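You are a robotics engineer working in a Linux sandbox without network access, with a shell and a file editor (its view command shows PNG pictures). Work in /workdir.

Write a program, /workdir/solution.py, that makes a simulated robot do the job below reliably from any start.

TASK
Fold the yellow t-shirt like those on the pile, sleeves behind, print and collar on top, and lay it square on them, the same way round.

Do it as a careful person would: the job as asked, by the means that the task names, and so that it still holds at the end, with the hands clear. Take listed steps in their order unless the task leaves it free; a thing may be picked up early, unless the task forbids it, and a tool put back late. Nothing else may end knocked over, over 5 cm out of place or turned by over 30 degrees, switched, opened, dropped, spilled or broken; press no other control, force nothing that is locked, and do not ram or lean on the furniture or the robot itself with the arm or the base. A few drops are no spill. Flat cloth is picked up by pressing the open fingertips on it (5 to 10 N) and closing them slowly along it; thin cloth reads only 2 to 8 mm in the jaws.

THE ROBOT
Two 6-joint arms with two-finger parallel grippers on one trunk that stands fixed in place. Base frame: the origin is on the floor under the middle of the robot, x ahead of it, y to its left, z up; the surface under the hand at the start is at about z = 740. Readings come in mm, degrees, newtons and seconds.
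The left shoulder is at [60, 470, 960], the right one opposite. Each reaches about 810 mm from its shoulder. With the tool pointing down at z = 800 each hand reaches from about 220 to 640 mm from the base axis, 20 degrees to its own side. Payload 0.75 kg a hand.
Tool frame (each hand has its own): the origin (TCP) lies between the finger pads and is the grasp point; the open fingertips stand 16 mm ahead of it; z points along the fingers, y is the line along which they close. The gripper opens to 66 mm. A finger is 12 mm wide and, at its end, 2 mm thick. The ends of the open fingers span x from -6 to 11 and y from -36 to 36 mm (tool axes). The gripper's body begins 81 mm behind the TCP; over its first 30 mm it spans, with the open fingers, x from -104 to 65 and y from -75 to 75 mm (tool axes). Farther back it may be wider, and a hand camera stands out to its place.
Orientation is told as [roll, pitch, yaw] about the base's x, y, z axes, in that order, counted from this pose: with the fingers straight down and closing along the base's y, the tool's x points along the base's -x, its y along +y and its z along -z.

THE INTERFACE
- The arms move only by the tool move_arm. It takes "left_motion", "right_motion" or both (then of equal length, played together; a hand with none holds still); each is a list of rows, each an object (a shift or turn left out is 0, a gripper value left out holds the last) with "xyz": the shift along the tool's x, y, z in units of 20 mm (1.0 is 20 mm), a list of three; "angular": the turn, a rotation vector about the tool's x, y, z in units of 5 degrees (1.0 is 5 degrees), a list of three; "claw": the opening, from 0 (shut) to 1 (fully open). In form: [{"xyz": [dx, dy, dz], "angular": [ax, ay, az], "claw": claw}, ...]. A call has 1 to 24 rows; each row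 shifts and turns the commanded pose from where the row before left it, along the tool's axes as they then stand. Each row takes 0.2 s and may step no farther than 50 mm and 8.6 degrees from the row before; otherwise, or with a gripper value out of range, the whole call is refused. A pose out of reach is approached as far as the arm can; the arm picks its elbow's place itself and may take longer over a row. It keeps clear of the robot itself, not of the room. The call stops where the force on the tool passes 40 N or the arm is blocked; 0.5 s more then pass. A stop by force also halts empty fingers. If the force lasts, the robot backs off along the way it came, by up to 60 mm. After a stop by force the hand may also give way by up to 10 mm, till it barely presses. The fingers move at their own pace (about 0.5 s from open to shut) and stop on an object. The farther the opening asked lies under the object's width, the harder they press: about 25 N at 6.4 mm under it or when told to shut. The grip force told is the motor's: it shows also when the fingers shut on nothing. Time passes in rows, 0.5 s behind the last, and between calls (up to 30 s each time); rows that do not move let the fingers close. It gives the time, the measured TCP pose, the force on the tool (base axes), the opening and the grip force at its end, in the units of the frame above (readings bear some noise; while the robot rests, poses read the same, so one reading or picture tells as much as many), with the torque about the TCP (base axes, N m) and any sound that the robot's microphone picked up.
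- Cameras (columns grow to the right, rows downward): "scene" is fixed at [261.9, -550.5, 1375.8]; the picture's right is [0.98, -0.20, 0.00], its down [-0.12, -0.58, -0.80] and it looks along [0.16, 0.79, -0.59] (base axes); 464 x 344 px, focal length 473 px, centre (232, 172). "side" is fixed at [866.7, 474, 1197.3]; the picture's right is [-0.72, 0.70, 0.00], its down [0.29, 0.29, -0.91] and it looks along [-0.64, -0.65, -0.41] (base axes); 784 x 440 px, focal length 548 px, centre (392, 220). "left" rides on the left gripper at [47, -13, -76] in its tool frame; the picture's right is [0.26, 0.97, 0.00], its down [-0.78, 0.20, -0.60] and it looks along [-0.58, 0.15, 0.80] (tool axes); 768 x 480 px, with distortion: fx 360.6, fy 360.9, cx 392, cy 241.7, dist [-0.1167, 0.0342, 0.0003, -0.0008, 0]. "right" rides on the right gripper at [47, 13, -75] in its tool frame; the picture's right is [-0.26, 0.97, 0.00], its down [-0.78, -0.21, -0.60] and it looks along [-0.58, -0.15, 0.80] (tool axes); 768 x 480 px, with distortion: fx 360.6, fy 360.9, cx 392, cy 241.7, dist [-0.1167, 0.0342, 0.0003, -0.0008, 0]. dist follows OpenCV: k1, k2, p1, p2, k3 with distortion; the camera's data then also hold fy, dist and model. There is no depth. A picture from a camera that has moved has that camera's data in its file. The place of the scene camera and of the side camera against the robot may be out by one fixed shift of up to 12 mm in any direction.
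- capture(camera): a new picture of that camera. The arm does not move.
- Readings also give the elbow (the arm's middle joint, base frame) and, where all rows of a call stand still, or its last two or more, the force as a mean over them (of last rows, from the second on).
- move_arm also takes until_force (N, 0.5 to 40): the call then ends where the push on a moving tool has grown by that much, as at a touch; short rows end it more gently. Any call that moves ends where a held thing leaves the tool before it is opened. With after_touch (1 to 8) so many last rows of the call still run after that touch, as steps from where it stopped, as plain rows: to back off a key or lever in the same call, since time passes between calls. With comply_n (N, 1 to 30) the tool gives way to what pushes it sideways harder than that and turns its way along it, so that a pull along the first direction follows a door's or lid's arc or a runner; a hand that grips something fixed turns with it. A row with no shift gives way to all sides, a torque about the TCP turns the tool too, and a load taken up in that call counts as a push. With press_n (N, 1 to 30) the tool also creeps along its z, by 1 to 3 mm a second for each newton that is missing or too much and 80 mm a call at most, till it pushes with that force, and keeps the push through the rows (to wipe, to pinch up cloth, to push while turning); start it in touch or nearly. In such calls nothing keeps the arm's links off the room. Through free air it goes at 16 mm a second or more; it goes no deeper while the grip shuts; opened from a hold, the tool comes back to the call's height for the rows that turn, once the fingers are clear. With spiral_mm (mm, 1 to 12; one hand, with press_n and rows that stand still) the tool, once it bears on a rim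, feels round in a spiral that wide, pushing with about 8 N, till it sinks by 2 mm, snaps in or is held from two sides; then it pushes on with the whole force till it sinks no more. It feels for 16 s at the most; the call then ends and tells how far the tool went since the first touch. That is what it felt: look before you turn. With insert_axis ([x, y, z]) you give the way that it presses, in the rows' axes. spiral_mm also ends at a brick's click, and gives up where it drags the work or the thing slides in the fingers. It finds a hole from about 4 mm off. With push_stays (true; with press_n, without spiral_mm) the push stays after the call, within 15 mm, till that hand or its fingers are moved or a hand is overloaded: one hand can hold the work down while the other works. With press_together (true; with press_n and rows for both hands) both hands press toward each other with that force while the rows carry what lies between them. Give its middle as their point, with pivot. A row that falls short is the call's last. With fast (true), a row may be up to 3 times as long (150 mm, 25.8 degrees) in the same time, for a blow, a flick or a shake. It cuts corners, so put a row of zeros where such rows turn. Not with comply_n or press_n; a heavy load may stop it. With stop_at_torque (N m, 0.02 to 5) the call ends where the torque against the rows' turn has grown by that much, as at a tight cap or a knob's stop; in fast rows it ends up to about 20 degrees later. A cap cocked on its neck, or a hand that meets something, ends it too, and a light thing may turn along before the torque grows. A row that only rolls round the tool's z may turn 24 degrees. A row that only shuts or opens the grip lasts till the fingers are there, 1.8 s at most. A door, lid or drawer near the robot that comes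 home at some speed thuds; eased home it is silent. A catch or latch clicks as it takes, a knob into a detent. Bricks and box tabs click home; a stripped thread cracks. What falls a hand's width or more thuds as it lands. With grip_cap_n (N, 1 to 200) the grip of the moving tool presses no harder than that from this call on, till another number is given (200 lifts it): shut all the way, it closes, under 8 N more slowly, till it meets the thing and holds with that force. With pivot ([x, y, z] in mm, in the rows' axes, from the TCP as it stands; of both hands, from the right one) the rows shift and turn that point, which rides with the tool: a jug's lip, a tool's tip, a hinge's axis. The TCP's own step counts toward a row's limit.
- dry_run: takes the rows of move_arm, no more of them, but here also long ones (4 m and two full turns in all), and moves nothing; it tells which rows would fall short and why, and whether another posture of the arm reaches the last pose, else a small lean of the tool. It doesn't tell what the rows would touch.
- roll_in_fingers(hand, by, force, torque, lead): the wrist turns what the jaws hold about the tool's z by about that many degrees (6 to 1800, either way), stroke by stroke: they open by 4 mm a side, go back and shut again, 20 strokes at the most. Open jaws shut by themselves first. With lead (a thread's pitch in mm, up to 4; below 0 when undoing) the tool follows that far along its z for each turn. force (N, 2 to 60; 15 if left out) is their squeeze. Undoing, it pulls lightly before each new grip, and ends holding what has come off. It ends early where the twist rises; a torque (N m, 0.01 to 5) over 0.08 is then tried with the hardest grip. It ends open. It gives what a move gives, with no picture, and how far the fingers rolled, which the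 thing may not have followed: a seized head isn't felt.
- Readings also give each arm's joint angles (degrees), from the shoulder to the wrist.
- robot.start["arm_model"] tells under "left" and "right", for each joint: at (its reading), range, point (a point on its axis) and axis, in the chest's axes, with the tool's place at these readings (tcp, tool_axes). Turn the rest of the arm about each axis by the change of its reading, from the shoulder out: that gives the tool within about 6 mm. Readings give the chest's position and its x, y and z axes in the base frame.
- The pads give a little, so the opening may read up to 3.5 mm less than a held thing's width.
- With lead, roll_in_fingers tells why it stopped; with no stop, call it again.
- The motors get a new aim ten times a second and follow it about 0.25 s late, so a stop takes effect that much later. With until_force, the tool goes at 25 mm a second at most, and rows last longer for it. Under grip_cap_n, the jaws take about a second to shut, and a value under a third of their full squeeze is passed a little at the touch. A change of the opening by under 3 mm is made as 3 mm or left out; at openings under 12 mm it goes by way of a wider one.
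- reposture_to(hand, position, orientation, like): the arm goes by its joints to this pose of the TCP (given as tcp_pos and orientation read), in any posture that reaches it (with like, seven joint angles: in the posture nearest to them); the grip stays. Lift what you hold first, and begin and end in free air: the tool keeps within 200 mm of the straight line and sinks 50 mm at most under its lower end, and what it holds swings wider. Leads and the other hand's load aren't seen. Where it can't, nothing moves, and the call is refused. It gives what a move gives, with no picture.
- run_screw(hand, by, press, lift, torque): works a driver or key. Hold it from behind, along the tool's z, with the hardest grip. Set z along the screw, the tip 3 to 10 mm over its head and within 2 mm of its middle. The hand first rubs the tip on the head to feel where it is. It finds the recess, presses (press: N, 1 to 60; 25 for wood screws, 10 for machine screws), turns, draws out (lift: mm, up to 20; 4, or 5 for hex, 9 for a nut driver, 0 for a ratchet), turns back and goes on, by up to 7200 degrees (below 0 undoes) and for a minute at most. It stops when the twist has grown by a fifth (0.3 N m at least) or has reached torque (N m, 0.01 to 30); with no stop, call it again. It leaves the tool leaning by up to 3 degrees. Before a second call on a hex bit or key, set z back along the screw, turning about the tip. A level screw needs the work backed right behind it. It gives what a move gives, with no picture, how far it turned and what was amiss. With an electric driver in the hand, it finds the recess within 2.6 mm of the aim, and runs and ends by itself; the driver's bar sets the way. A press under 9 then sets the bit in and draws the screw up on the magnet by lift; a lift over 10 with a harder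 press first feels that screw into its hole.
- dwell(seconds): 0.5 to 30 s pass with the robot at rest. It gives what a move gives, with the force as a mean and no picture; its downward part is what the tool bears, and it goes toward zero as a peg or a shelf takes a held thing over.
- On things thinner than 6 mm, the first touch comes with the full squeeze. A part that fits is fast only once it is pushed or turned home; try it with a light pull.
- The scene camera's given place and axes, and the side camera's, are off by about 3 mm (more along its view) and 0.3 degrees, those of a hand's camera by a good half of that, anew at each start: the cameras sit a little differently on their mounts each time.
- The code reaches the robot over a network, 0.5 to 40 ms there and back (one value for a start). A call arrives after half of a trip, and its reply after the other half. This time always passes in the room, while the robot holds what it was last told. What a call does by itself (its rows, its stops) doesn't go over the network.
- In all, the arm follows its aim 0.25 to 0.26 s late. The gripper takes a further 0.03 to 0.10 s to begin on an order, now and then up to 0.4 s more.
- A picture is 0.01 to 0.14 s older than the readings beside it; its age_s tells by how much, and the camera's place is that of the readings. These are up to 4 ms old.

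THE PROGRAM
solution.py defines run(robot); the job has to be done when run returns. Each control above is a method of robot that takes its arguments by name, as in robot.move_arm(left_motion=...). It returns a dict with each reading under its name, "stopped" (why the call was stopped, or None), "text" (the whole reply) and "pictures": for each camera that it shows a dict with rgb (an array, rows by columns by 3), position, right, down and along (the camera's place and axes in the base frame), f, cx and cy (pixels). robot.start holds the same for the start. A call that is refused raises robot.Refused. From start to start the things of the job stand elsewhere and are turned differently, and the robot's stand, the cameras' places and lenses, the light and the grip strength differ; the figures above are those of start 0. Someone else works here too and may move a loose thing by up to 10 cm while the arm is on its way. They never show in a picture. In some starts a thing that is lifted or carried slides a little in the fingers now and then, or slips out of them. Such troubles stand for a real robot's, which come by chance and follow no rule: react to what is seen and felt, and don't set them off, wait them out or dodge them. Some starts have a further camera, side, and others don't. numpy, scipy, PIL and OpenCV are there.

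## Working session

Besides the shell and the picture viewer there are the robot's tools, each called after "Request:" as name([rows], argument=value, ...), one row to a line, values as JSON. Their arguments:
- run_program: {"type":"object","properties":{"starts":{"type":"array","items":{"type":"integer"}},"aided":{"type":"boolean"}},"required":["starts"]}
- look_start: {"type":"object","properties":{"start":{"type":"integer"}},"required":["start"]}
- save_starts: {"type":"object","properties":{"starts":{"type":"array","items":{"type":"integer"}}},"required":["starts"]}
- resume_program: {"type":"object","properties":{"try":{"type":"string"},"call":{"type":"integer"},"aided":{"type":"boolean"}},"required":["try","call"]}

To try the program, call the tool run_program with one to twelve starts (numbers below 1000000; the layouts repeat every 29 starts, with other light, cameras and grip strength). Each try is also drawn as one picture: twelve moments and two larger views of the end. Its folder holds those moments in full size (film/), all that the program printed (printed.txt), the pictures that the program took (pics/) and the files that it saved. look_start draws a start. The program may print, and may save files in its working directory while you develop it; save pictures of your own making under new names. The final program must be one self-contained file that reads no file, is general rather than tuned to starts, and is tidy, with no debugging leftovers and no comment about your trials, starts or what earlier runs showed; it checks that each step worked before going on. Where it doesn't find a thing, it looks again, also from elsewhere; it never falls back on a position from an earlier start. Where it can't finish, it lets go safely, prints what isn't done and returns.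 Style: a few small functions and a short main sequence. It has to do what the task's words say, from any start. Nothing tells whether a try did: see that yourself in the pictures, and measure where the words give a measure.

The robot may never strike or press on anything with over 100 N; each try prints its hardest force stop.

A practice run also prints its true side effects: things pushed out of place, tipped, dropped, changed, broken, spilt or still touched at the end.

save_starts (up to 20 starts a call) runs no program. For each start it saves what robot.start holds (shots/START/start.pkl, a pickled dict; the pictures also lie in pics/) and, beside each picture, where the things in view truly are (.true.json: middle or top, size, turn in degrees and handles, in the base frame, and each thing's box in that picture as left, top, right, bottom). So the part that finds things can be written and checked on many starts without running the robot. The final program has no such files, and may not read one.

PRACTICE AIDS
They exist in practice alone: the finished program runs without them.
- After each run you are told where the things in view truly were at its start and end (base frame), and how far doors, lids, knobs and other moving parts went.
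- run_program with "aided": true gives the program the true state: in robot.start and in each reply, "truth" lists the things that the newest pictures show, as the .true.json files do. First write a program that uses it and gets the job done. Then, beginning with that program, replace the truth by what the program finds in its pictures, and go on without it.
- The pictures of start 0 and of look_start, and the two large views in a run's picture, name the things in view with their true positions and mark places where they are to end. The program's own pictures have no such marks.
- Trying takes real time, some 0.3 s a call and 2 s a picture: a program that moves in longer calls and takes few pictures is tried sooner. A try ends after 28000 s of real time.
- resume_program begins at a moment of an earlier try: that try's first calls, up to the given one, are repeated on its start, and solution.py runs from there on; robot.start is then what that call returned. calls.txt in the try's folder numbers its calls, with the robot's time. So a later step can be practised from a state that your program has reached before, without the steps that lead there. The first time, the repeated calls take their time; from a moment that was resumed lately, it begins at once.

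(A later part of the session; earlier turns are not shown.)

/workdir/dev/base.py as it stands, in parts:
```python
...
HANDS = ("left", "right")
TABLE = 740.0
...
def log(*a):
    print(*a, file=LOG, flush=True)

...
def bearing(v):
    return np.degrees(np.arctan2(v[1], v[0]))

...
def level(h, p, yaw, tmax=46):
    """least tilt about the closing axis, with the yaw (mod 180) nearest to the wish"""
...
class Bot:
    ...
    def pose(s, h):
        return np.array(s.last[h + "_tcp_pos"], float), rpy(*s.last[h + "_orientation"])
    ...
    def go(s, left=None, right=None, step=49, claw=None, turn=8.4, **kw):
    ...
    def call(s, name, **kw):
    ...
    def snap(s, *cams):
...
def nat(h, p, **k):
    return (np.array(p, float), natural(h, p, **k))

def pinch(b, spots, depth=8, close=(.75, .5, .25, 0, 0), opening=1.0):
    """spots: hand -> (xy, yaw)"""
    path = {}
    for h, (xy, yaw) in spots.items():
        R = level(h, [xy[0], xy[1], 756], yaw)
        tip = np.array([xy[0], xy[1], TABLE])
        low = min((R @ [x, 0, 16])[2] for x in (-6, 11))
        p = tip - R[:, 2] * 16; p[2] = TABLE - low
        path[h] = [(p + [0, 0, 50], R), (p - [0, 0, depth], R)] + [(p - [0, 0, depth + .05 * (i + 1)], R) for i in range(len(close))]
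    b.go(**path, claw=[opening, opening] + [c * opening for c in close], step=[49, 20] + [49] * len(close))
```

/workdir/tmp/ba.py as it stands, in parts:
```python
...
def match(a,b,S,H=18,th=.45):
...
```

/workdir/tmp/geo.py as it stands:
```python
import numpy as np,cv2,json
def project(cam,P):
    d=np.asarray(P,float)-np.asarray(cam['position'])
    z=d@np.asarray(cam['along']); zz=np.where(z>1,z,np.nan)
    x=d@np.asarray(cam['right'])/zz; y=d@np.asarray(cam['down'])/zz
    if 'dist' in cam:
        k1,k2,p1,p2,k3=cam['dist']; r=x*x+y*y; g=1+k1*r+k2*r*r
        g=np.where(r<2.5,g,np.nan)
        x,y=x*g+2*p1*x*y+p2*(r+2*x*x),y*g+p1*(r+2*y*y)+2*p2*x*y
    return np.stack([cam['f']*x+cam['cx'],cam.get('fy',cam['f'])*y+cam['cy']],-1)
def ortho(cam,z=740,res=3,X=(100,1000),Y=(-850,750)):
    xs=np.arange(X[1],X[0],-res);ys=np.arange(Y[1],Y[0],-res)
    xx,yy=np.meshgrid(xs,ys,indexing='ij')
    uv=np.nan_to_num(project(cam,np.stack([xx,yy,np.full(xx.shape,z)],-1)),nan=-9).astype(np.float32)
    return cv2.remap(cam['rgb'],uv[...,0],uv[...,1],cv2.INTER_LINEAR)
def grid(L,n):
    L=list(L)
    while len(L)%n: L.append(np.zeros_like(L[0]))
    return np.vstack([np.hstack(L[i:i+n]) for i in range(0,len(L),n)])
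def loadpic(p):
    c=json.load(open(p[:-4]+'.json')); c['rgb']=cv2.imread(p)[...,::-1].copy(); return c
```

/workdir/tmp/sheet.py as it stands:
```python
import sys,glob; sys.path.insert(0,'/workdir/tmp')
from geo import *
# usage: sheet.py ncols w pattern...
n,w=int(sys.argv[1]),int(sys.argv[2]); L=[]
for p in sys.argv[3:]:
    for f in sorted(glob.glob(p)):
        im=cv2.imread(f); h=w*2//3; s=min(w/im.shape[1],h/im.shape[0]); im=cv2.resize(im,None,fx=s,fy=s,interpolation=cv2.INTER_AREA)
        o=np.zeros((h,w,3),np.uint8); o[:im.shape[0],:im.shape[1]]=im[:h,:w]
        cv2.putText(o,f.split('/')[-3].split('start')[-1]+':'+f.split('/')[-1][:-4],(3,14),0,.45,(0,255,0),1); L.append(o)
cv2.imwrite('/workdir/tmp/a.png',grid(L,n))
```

View /workdir/tmp/a.png

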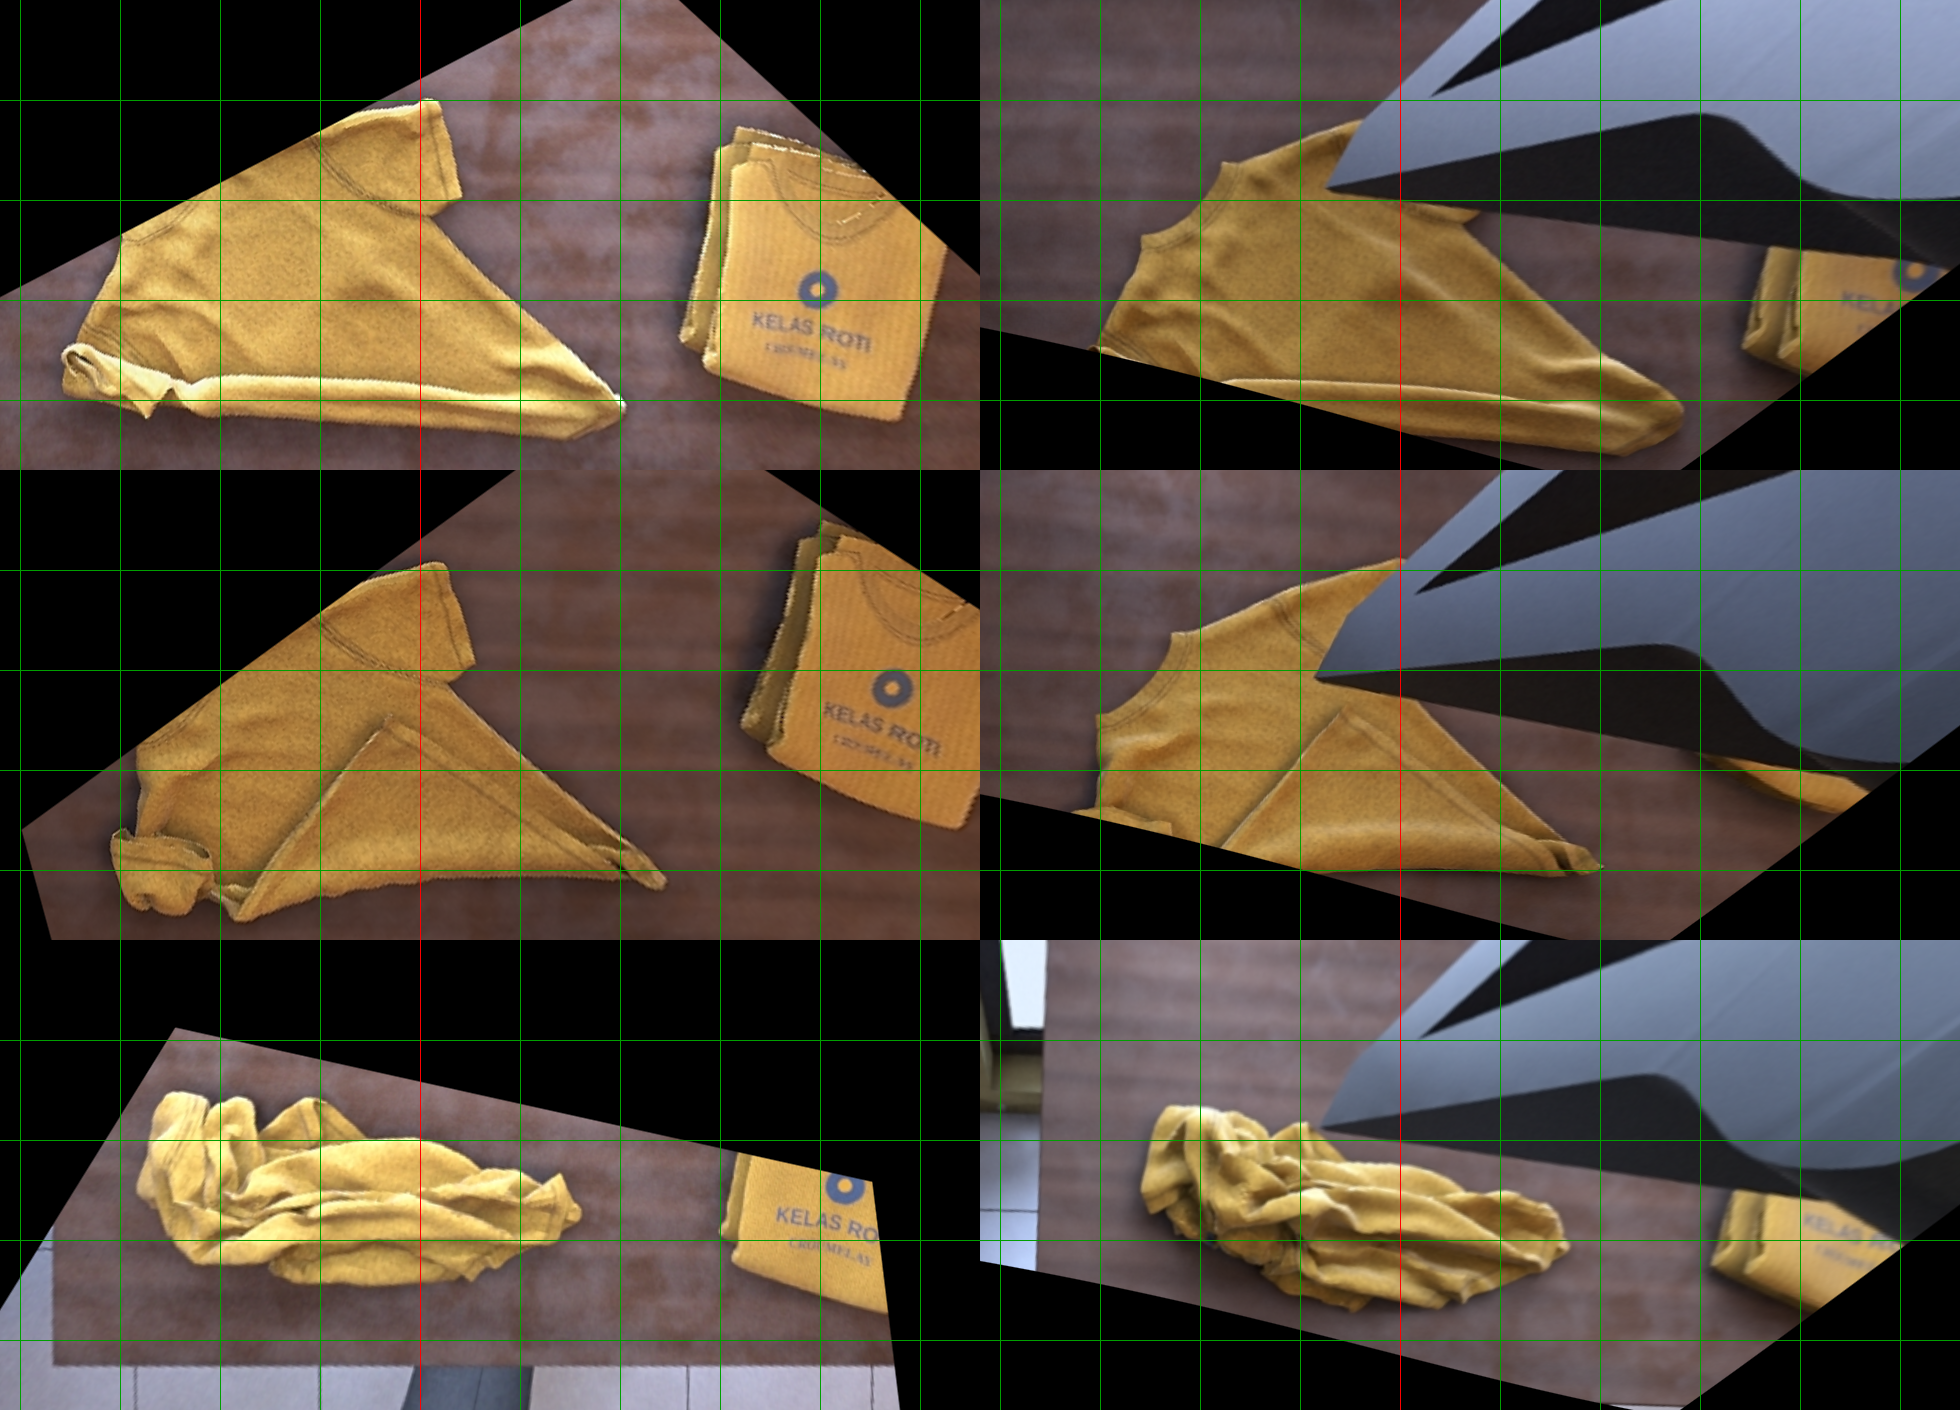

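```bash
cd /workdir; python3 - <<'E'
s=open('dev/base.py').read()
i=s.index('def pinch(')
s=s[:i]+'''def pinch(b, spots, var=0, opening=1.0):
    """spots: hand -> (xy, yaw)"""
    depth = (9, 4, 9, 6, 0, 14)[var]
    P = {}
    for h, (xy, yaw) in spots.items():
        R = level(h, [xy[0], xy[1], 756], yaw)
        low = min((R @ [x, 0, 16])[2] for x in (-6, 11))
        p = np.array([xy[0], xy[1], TABLE]) - R[:, 2] * 16; p[2] = TABLE - low
        P[h] = (p, R)
    b.go(**{h: [(p + [0, 0, 50], R), (p - [0, 0, depth], R)] for h, (p, R) in P.items()}, claw=opening, step=[49, 25])
    M = lambda rows: {h + "_motion": rows for h in P}
    if var in (0, 1, 5):
        b.call("move_arm", **M([{"claw": 0}]))
    elif var == 2:
        b.go(**{h: [(p - [0, 0, depth - 1.2 * i], R) for i in range(1, 7)] for h, (p, R) in P.items()}, claw=[.8, .6, .4, .2, 0, 0])
    elif var == 3:
        b.call("move_arm", **M([{"claw": 0}]), grip_cap_n=25)
    elif var == 4:
        b.call("move_arm", **M([{}, {"claw": 0}]), press_n=5)
        for h in P: b.cmd[h] = b.pose(h)
    b.go(**{h: (p + [0, 0, 40], R) for h, (p, R) in P.items()}, step=25)
'''
open('dev/base.py','w').write(s)
E
cat > dev/e4.py <<'E'
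def unit(v):
    return v / np.linalg.norm(v)

def lay(b, L, R_, drop, ends):
    """L, R_: (x, y) where the left and right hand end; the cloth hangs drop below them"""
    z = TABLE + drop + 50
    def at(dx, z, t):
        return nat('left', [L[0] + dx, L[1], z], tmin=t), nat('right', [R_[0] + dx, R_[1], z], tmin=t)
    up = [nat(h, b.cmd[h][0] * [1, 1, 0] + [0, 0, max(900, b.cmd[h][0][2])]) for h in HANDS]
    a = at(min(drop, 330), z, 50)
    b.go(left=[up[0], a[0]], right=[up[1], a[1]])
    b.snap('scene', 'side')
    P = [at(min(drop, 330), z - 60, 45), at(110, 900, 20), at(0, ends, 0)]
    b.go(left=[p[0] for p in P], right=[p[1] for p in P])

def run(robot):
    b = Bot(robot)
    th = [t for t in robot.start['truth'] if 'own_corners' in t][0]
    c = np.array(th['centre'])
    var = {478: 0, 463: 1, 440: 2, 461: 3, 432: 4, 466: 5, 391: 0, 389: 1, 444: 2, 409: 3, 359: 4, 499: 5}[int(c[0])]
    log('variant', var)
    see = lambda: b.snap('scene', 'side')
    own = lambda: np.array(b.truth['own_corners'])
    b.go(right=nat('right', [330, -250, 1200]))
    piles = [t for t in b.r.capture(camera='right')['truth'] if 'size' in t]
    yA = max(-200, piles[0]['centre'][1] + 200) if piles else -200
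    s = np.array(th['own_corners'][2]); d = unit((c - s)[:2])
    pinch(b, {'left': (s[:2] + 15 * d, bearing(d))}, var)
    see(); b.snap('left')
    b.go(left=[nat('left', [400, 100, 1000]), nat('left', [400, 30, 1370], tmin=70)], right=[nat('right', [330, -200, 1000])])
    see()
    o = own(); A = int(o[:, 2].argmin()); drop = o[A, 2] - TABLE
    b.go(left=[nat('left', [400, 70, 1370 - drop - 60], tmin=60), nat('left', [400, 260, 1370 - drop - 170], tmin=40)], right=[nat('right', [340, -20, 950], yaw=70)])
    see(); b.snap('right')
    o = own(); log('take', A)
    pinch(b, {'right': (o[A, :2] + [0, 15], 90)}, var)
    b.snap('right')
    lay(b, (300, yA + 555), (300, yA), 300, 785)
    b.go(left=[(None, None), (b.cmd['left'][0] + [0, 0, 80], None), nat('left', [400, 200, 1100], yaw=-30)], claw=1)
    see(); b.snap('left')
    o = own(); d = unit((np.array(b.truth['centre']) - o[3])[:2])
    pinch(b, {'left': (o[3, :2] + 15 * d, bearing(d))}, var)
    b.snap('left')
    y = max(-100, yA)
    lay(b, (260, y + 335), (340, y), 440, 785)
    see()
    b.go(left=[(None, None), (b.cmd['left'][0] + [0, 0, 80], None), nat('left', [380, 250, 1200], yaw=-10, tmin=4)], right=[(None, None), (b.cmd['right'][0] + [0, 0, 80], None), nat('right', [380, -50, 1200], yaw=20)], claw=1)
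    see(); b.snap('left', 'right')
    print(b.last['t'], var)
E
cat dev/base.py dev/e4.py > solution.py
```

```text
(no output)
```

Request:
run_program(starts=[18,11,9,21,3,24,7,14,10,6,5,28], aided=true)

```text
start 18: the program ran to its end; ended at 49 s after 42 calls; force stops 0; side effects: none; picture: runs/007_start18/film.png
truly, at the start (base frame, mm): yellow t-shirt middle [478.0, 199.0, 777.0], its own corners (two of the hem, then the upper outer ends) [[461.0, 243.0, 741.0], [489.0, 202.0, 742.0], [435.0, 103.0, 741.0], [448.0, 169.0, 741.0]], the middle of its top edge [465.0, 169.0, 801.0], 16% lying open; folded yellow t-shirt middle [463.0, -450.0, 771.0], turned -117.0 degrees; folded yellow t-shirt middle [473.0, -446.0, 750.0], turned -120.0 degrees
truly, at the end (base frame, mm): yellow t-shirt middle [417.0, 90.0, 749.0], its own corners (two of the hem, then the upper outer ends) [[349.0, -72.0, 755.0], [485.0, -122.0, 742.0], [595.0, 43.0, 741.0], [263.0, 232.0, 770.0]], the middle of its top edge [464.0, 253.0, 742.0], 66% lying open
48.7 0

start 11: the program ran to its end; ended at 54 s after 42 calls; force stops 0; side effects: none; picture: runs/007_start11/film.png
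truly, at the start (base frame, mm): yellow t-shirt middle [463.0, 129.0, 777.0], its own corners (two of the hem, then the upper outer ends) [[454.0, 175.0, 741.0], [474.0, 129.0, 742.0], [403.0, 41.0, 741.0], [428.0, 105.0, 741.0]], the middle of its top edge [444.0, 101.0, 801.0], 16% lying open; folded yellow t-shirt middle [473.0, -420.0, 771.0], turned -104.0 degrees; folded yellow t-shirt middle [483.0, -421.0, 750.0], turned -107.0 degrees
truly, at the end (base frame, mm): yellow t-shirt middle [437.0, 120.0, 746.0], its own corners (two of the hem, then the upper outer ends) [[364.0, -85.0, 746.0], [596.0, -93.0, 742.0], [574.0, 127.0, 741.0], [230.0, 241.0, 677.0]], the middle of its top edge [456.0, 274.0, 742.0], 69% lying open
53.8 1

start 9: the program ran to its end; ended at 45 s after 42 calls; force stops 0; side effects: none; picture: runs/007_start9/film.png
truly, at the start (base frame, mm): yellow t-shirt middle [440.0, 193.0, 777.0], its own corners (two of the hem, then the upper outer ends) [[429.0, 239.0, 741.0], [452.0, 194.0, 742.0], [385.0, 103.0, 741.0], [407.0, 168.0, 741.0]], the middle of its top edge [423.0, 165.0, 801.0], 16% lying open; folded yellow t-shirt middle [513.0, -432.0, 771.0], turned -110.0 degrees; folded yellow t-shirt middle [523.0, -430.0, 750.0], turned -113.0 degrees
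truly, at the end (base frame, mm): yellow t-shirt middle [439.0, 103.0, 750.0], its own corners (two of the hem, then the upper outer ends) [[354.0, -98.0, 745.0], [578.0, -120.0, 743.0], [611.0, 93.0, 741.0], [249.0, 238.0, 777.0]], the middle of its top edge [474.0, 281.0, 742.0], 70% lying open
44.9 2

start 21: the program ran to its end; ended at 48 s after 42 calls; force stops 0; side effects: none; picture: runs/007_start21/film.png
truly, at the start (base frame, mm): yellow t-shirt middle [461.0, 219.0, 777.0], its own corners (two of the hem, then the upper outer ends) [[458.0, 266.0, 741.0], [472.0, 217.0, 742.0], [389.0, 140.0, 741.0], [422.0, 200.0, 741.0]], the middle of its top edge [438.0, 194.0, 801.0], 16% lying open; folded yellow t-shirt middle [441.0, -382.0, 771.0], turned -103.0 degrees; folded yellow t-shirt middle [451.0, -385.0, 750.0], turned -105.0 degrees
truly, at the end (base frame, mm): yellow t-shirt middle [445.0, 95.0, 749.0], its own corners (two of the hem, then the upper outer ends) [[367.0, -93.0, 761.0], [581.0, -119.0, 742.0], [589.0, 56.0, 741.0], [240.0, 228.0, 775.0]], the middle of its top edge [487.0, 271.0, 742.0], 72% lying open
48.1 3

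start 3: the program ran to its end; ended at 49 s after 42 calls; force stops 0; side effects: none; picture: runs/007_start3/film.png
truly, at the start (base frame, mm): yellow t-shirt middle [432.0, 243.0, 777.0], its own corners (two of the hem, then the upper outer ends) [[409.0, 284.0, 741.0], [443.0, 247.0, 742.0], [403.0, 141.0, 741.0], [406.0, 209.0, 741.0]], the middle of its top edge [423.0, 211.0, 801.0], 16% lying open; folded yellow t-shirt middle [426.0, -431.0, 771.0], turned -68.0 degrees; folded yellow t-shirt middle [434.0, -420.0, 750.0], turned -71.0 degrees
truly, at the end (base frame, mm): yellow t-shirt middle [428.0, 108.0, 750.0], its own corners (two of the hem, then the upper outer ends) [[346.0, -115.0, 745.0], [531.0, -66.0, 742.0], [605.0, 99.0, 743.0], [275.0, 230.0, 775.0]], the middle of its top edge [460.0, 291.0, 742.0], 67% lying open
48.4 4

start 24: the program ran to its end; ended at 49 s after 42 calls; force stops 0; side effects: none; picture: runs/007_start24/film.png
truly, at the start (base frame, mm): yellow t-shirt middle [466.0, 291.0, 777.0], its own corners (two of the hem, then the upper outer ends) [[439.0, 329.0, 741.0], [477.0, 296.0, 742.0], [448.0, 187.0, 741.0], [444.0, 255.0, 741.0]], the middle of its top edge [460.0, 258.0, 801.0], 16% lying open; folded yellow t-shirt middle [432.0, -327.0, 771.0], turned -75.0 degrees; folded yellow t-shirt middle [442.0, -314.0, 750.0], turned -77.0 degrees
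truly, at the end (base frame, mm): yellow t-shirt middle [428.0, 114.0, 749.0], its own corners (two of the hem, then the upper outer ends) [[369.0, -33.0, 746.0], [564.0, -113.0, 743.0], [589.0, 93.0, 741.0], [277.0, 203.0, 771.0]], the middle of its top edge [450.0, 286.0, 742.0], 71% lying open
49.3 5

start 7: the program ran to its end; ended at 45 s after 42 calls; force stops 0; side effects: none; picture: runs/007_start7/film.png
truly, at the start (base frame, mm): yellow t-shirt middle [391.0, 174.0, 777.0], its own corners (two of the hem, then the upper outer ends) [[371.0, 217.0, 741.0], [402.0, 177.0, 742.0], [353.0, 75.0, 741.0], [362.0, 142.0, 741.0]], the middle of its top edge [379.0, 143.0, 801.0], 16% lying open; folded yellow t-shirt middle [431.0, -416.0, 771.0], turned -102.0 degrees; folded yellow t-shirt middle [440.0, -419.0, 750.0], turned -105.0 degrees
truly, at the end (base frame, mm): yellow t-shirt middle [446.0, 105.0, 747.0], its own corners (two of the hem, then the upper outer ends) [[363.0, -94.0, 760.0], [580.0, -125.0, 742.0], [587.0, 98.0, 741.0], [255.0, 264.0, 779.0]], the middle of its top edge [483.0, 300.0, 742.0], 77% lying open
44.5 0

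start 14: the program ran to its end; ended at 46 s after 42 calls; force stops 0; side effects: none; picture: runs/007_start14/film.png
truly, at the start (base frame, mm): yellow t-shirt middle [389.0, 265.0, 777.0], its own corners (two of the hem, then the upper outer ends) [[379.0, 311.0, 741.0], [400.0, 265.0, 742.0], [330.0, 177.0, 741.0], [354.0, 240.0, 741.0]], the middle of its top edge [370.0, 237.0, 801.0], 16% lying open; folded yellow t-shirt middle [397.0, -355.0, 771.0], turned -95.0 degrees; folded yellow t-shirt middle [406.0, -357.0, 750.0], turned -97.0 degrees
truly, at the end (base frame, mm): yellow t-shirt middle [417.0, 86.0, 749.0], its own corners (two of the hem, then the upper outer ends) [[342.0, -114.0, 754.0], [489.0, -111.0, 742.0], [609.0, 31.0, 744.0], [282.0, 227.0, 768.0]], the middle of its top edge [469.0, 260.0, 742.0], 66% lying open
45.7 1

start 10: the program ran to its end; ended at 43 s after 42 calls; force stops 0; side effects: none; picture: runs/007_start10/film.png
truly, at the start (base frame, mm): yellow t-shirt middle [444.0, 265.0, 777.0], its own corners (two of the hem, then the upper outer ends) [[427.0, 309.0, 741.0], [455.0, 268.0, 742.0], [401.0, 169.0, 741.0], [414.0, 236.0, 741.0]], the middle of its top edge [431.0, 235.0, 801.0], 16% lying open; folded yellow t-shirt middle [405.0, -290.0, 771.0], turned -98.0 degrees; folded yellow t-shirt middle [415.0, -295.0, 750.0], turned -101.0 degrees
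truly, at the end (base frame, mm): yellow t-shirt middle [446.0, 101.0, 748.0], its own corners (two of the hem, then the upper outer ends) [[341.0, -94.0, 761.0], [575.0, -57.0, 756.0], [630.0, 67.0, 744.0], [233.0, 238.0, 772.0]], the middle of its top edge [496.0, 295.0, 742.0], 72% lying open
42.9 2

start 6: the program ran to its end; ended at 46 s after 42 calls; force stops 0; side effects: none; picture: runs/007_start6/film.png
truly, at the start (base frame, mm): yellow t-shirt middle [409.0, 224.0, 777.0], its own corners (two of the hem, then the upper outer ends) [[385.0, 265.0, 741.0], [420.0, 228.0, 742.0], [381.0, 122.0, 741.0], [384.0, 190.0, 741.0]], the middle of its top edge [400.0, 192.0, 801.0], 16% lying open; folded yellow t-shirt middle [537.0, -403.0, 771.0], turned -74.0 degrees
truly, at the end (base frame, mm): yellow t-shirt middle [443.0, 119.0, 748.0], its own corners (two of the hem, then the upper outer ends) [[360.0, -90.0, 746.0], [609.0, -106.0, 742.0], [550.0, 123.0, 741.0], [276.0, 239.0, 774.0]], the middle of its top edge [465.0, 314.0, 742.0], 77% lying open
45.7 3

start 5: the program ran to its end; ended at 45 s after 42 calls; force stops 0; side effects: none; picture: runs/007_start5/film.png
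truly, at the start (base frame, mm): yellow t-shirt middle [359.0, 240.0, 777.0], its own corners (two of the hem, then the upper outer ends) [[345.0, 285.0, 741.0], [370.0, 241.0, 742.0], [308.0, 147.0, 741.0], [326.0, 212.0, 741.0]], the middle of its top edge [343.0, 211.0, 801.0], 16% lying open; folded yellow t-shirt middle [460.0, -322.0, 771.0], turned -79.0 degrees; folded yellow t-shirt middle [471.0, -310.0, 750.0], turned -82.0 degrees
truly, at the end (base frame, mm): yellow t-shirt middle [430.0, 123.0, 747.0], its own corners (two of the hem, then the upper outer ends) [[304.0, -118.0, 761.0], [586.0, -88.0, 745.0], [551.0, 140.0, 741.0], [235.0, 281.0, 760.0]], the middle of its top edge [449.0, 319.0, 742.0], 79% lying open
44.7 4

start 28: the program ran to its end; ended at 43 s after 42 calls; force stops 0; side effects: none; picture: runs/007_start28/film.png
truly, at the start (base frame, mm): yellow t-shirt middle [499.0, 162.0, 777.0], its own corners (two of the hem, then the upper outer ends) [[464.0, 193.0, 741.0], [508.0, 168.0, 742.0], [503.0, 56.0, 741.0], [485.0, 121.0, 741.0]], the middle of its top edge [500.0, 128.0, 801.0], 16% lying open; folded yellow t-shirt middle [549.0, -396.0, 771.0], turned -65.0 degrees; folded yellow t-shirt middle [556.0, -388.0, 750.0], turned -68.0 degrees
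truly, at the end (base frame, mm): yellow t-shirt middle [443.0, 97.0, 746.0], its own corners (two of the hem, then the upper outer ends) [[334.0, -111.0, 757.0], [587.0, -125.0, 743.0], [586.0, 86.0, 741.0], [243.0, 242.0, 682.0]], the middle of its top edge [478.0, 278.0, 742.0], 74% lying open
43.3 5
```

```bash
cd /workdir; python3 - <<'E'
import glob
print(' '.join(sorted(glob.glob(f'runs/007_start{s}/pics/*scene.png'))[-1] for s in [18, 11, 9, 21, 3, 24, 7, 14, 10, 6, 5, 28]),file=open('tmp/l','w'))
E
python3 tmp/sheet.py 4 460 $(cat tmp/l)
```

```text
(no output)
```

View /workdir/tmp/a.png

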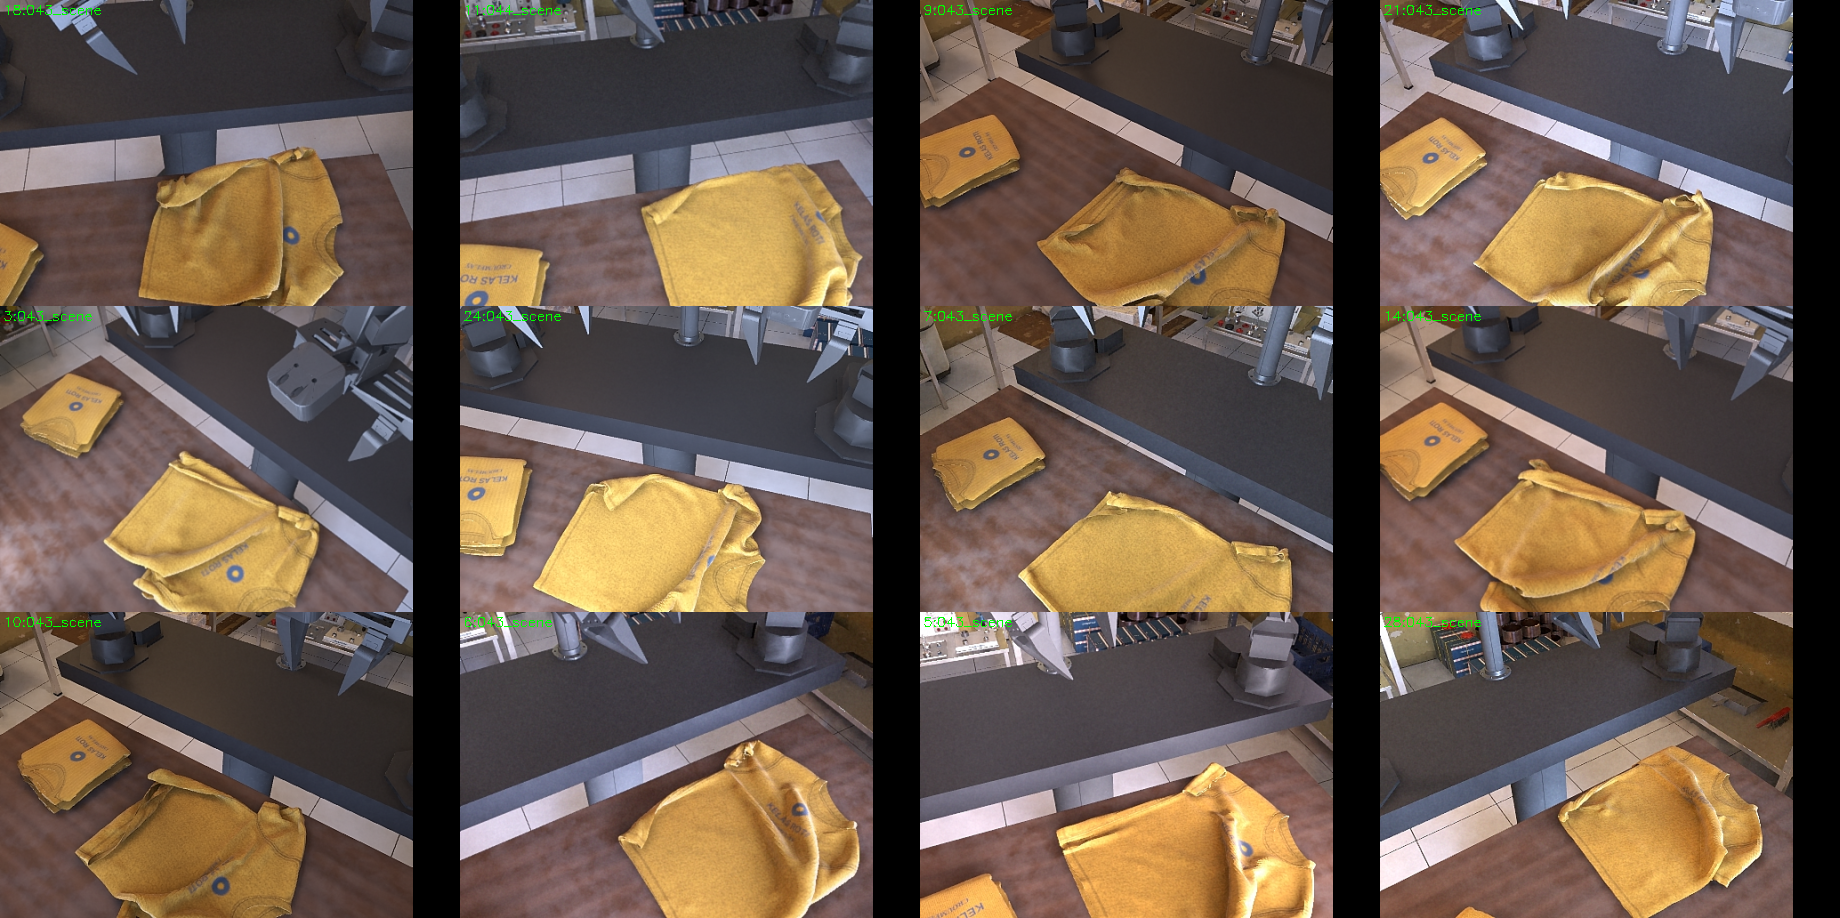

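```bash
cd /workdir; cat > tmp/p.py <<'E'
import re,glob,sys
for d in sorted(glob.glob('runs/007*'),key=lambda d:open(d+'/log.txt').readline()):
    L=open(d+'/log.txt').read().split('\n'); out=[L[0][-1],d[-7:]]; t0=0; prev=None
    for i,l in enumerate(L):
        m=re.match(r'\[move_arm real (\S+) t=(\S+)\] stop=(\S+)(.*)',l)
        if m:
            t=float(m[2]); n=L[i+1]
            z=float(re.search(r'is \[\S+, \S+, (\S+)\]',n)[1]); Fz=re.search(r'F \[\S+, \S+, (\S+)\]',n)[1]; w=n.split(' w ')[1]
            if m[3]!='None': out.append('STOP '+m[4][:60])
            if z<810 and float(w.split()[0])<60 and not L[i+2].startswith('    '): out.append(f'[{t-t0:.1f}s z{z:.0f} F{Fz} w{w}]')
            t0=t
    print(' '.join(out))
E
python3 tmp/p.py; python3 tmp/sheet.py 6 330 'runs/007_start6/pics/00[1-9]*.png' 'runs/007_start6/pics/0[1-9]*.png'
```

```text
0 _start7 [2.0s z759 F7.7 w4.5 30.1] [0.9s z787 F-3.3 w4.5 29.9] [1.9s z758 F9.7 w3.8 30.5] [1.1s z778 F-3.8 w3.8 30.0] [2.0s z763 F6.2 w3.1 27.7] [0.9s z778 F-4.2 w3.1 28.3]
0 start18 [1.4s z759 F9.4 w4.5 33.0] [0.9s z784 F-4.6 w4.2 33.9] [5.6s z756 F6.1 w8.3 3.5] [1.4s z779 F-3.7 w4.5 28.6] [1.9s z760 F6.3 w3.8 33.0] [1.0s z785 F-3.5 w3.8 32.4]
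1 start14 [1.9s z758 F7.3 w4.6 32.7] [0.9s z790 F-3.4 w4.6 32.7] [2.5s z757 F3.3 w3.8 32.5] [0.9s z779 F-3.5 w3.8 33.1] [2.1s z759 F3.7 w3.4 33.1] [1.1s z784 F-4.5 w3.4 33.2]
1 start11 [5.6s z761 F6.5 w6.2 8.7] [1.4s z785 F-3.4 w4.9 23.0] [1.6s z758 F7.0 w3.1 23.1] [0.9s z778 F-4.2 w3.0 22.4] [5.6s z761 F5.6 w4.6 3.4] [0.9s z784 F-4.0 w4.4 3.7]
2 _start9 [2.3s z759 F4.2 w4.5 32.8] [1.0s z786 F-4.8 w4.3 33.5] [1.8s z756 F7.7 w5.7 5.1] [0.9s z781 F-3.4 w5.2 4.5] [1.7s z761 F4.4 w3.4 32.9] [0.9s z784 F-3.6 w3.4 32.6]
2 start10 [1.7s z759 F4.9 w4.4 25.3] [0.9s z789 F-3.5 w4.4 25.1] [1.7s z756 F1.9 w5.7 3.5] [0.9s z780 F-3.7 w5.7 4.1] [1.7s z758 F3.5 w3.1 24.8] [0.9s z779 F-3.2 w3.1 24.6]
3 _start6 [2.2s z759 F7.3 w4.4 28.1] [0.9s z789 F-3.9 w4.4 28.0] [2.1s z756 F3.6 w3.3 27.6] [0.9s z779 F-3.5 w3.3 27.2] [2.3s z760 F3.7 w4.4 25.3] [1.0s z786 F-3.5 w4.4 24.9]
3 start21 [2.5s z759 F7.0 w5.3 26.2] [1.0s z790 F-2.9 w5.3 26.0] [2.5s z758 F3.6 w4.0 27.9] [1.0s z780 F-2.9 w4.0 28.0] [2.6s z758 F3.9 w3.3 28.1] [0.9s z785 F-3.8 w3.3 27.5]
4 _start3 [1.7s z758 F7.8 w5.0 32.0] [1.0s z781 F-3.8 w5.0 32.1] [2.1s z756 F7.6 w2.2 31.1] [1.0s z768 F-3.6 w2.2 31.6] [5.7s z759 F9.0 w4.5 9.0] [1.0s z771 F-4.3 w4.5 8.9]
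4 _start5 [2.0s z760 F9.0 w4.6 32.8] [0.9s z785 F-3.8 w4.6 32.9] [1.9s z759 F7.2 w3.0 33.5] [1.0s z776 F-3.0 w3.0 33.1] [2.3s z760 F7.4 w3.6 24.6] [0.9s z773 F-3.0 w3.6 24.5]
5 start24 [2.3s z759 F13.8 w4.2 33.0] [1.1s z788 F-3.7 w4.0 33.3] [5.6s z756 F16.7 w3.8 9.5] [1.3s z782 F-2.8 w3.5 8.7] [2.1s z760 F11.9 w3.5 26.5] [1.1s z778 F-4.0 w3.5 26.8]
5 start28 [1.5s z760 F10.3 w4.2 32.4] [1.1s z783 F-3.3 w4.2 32.9] [1.9s z759 F13.7 w3.4 32.6] [1.1s z778 F-4.7 w3.4 33.4] [2.1s z759 F6.1 w3.0 31.7] [1.1s z782 F-3.5 w3.0 32.3]
```

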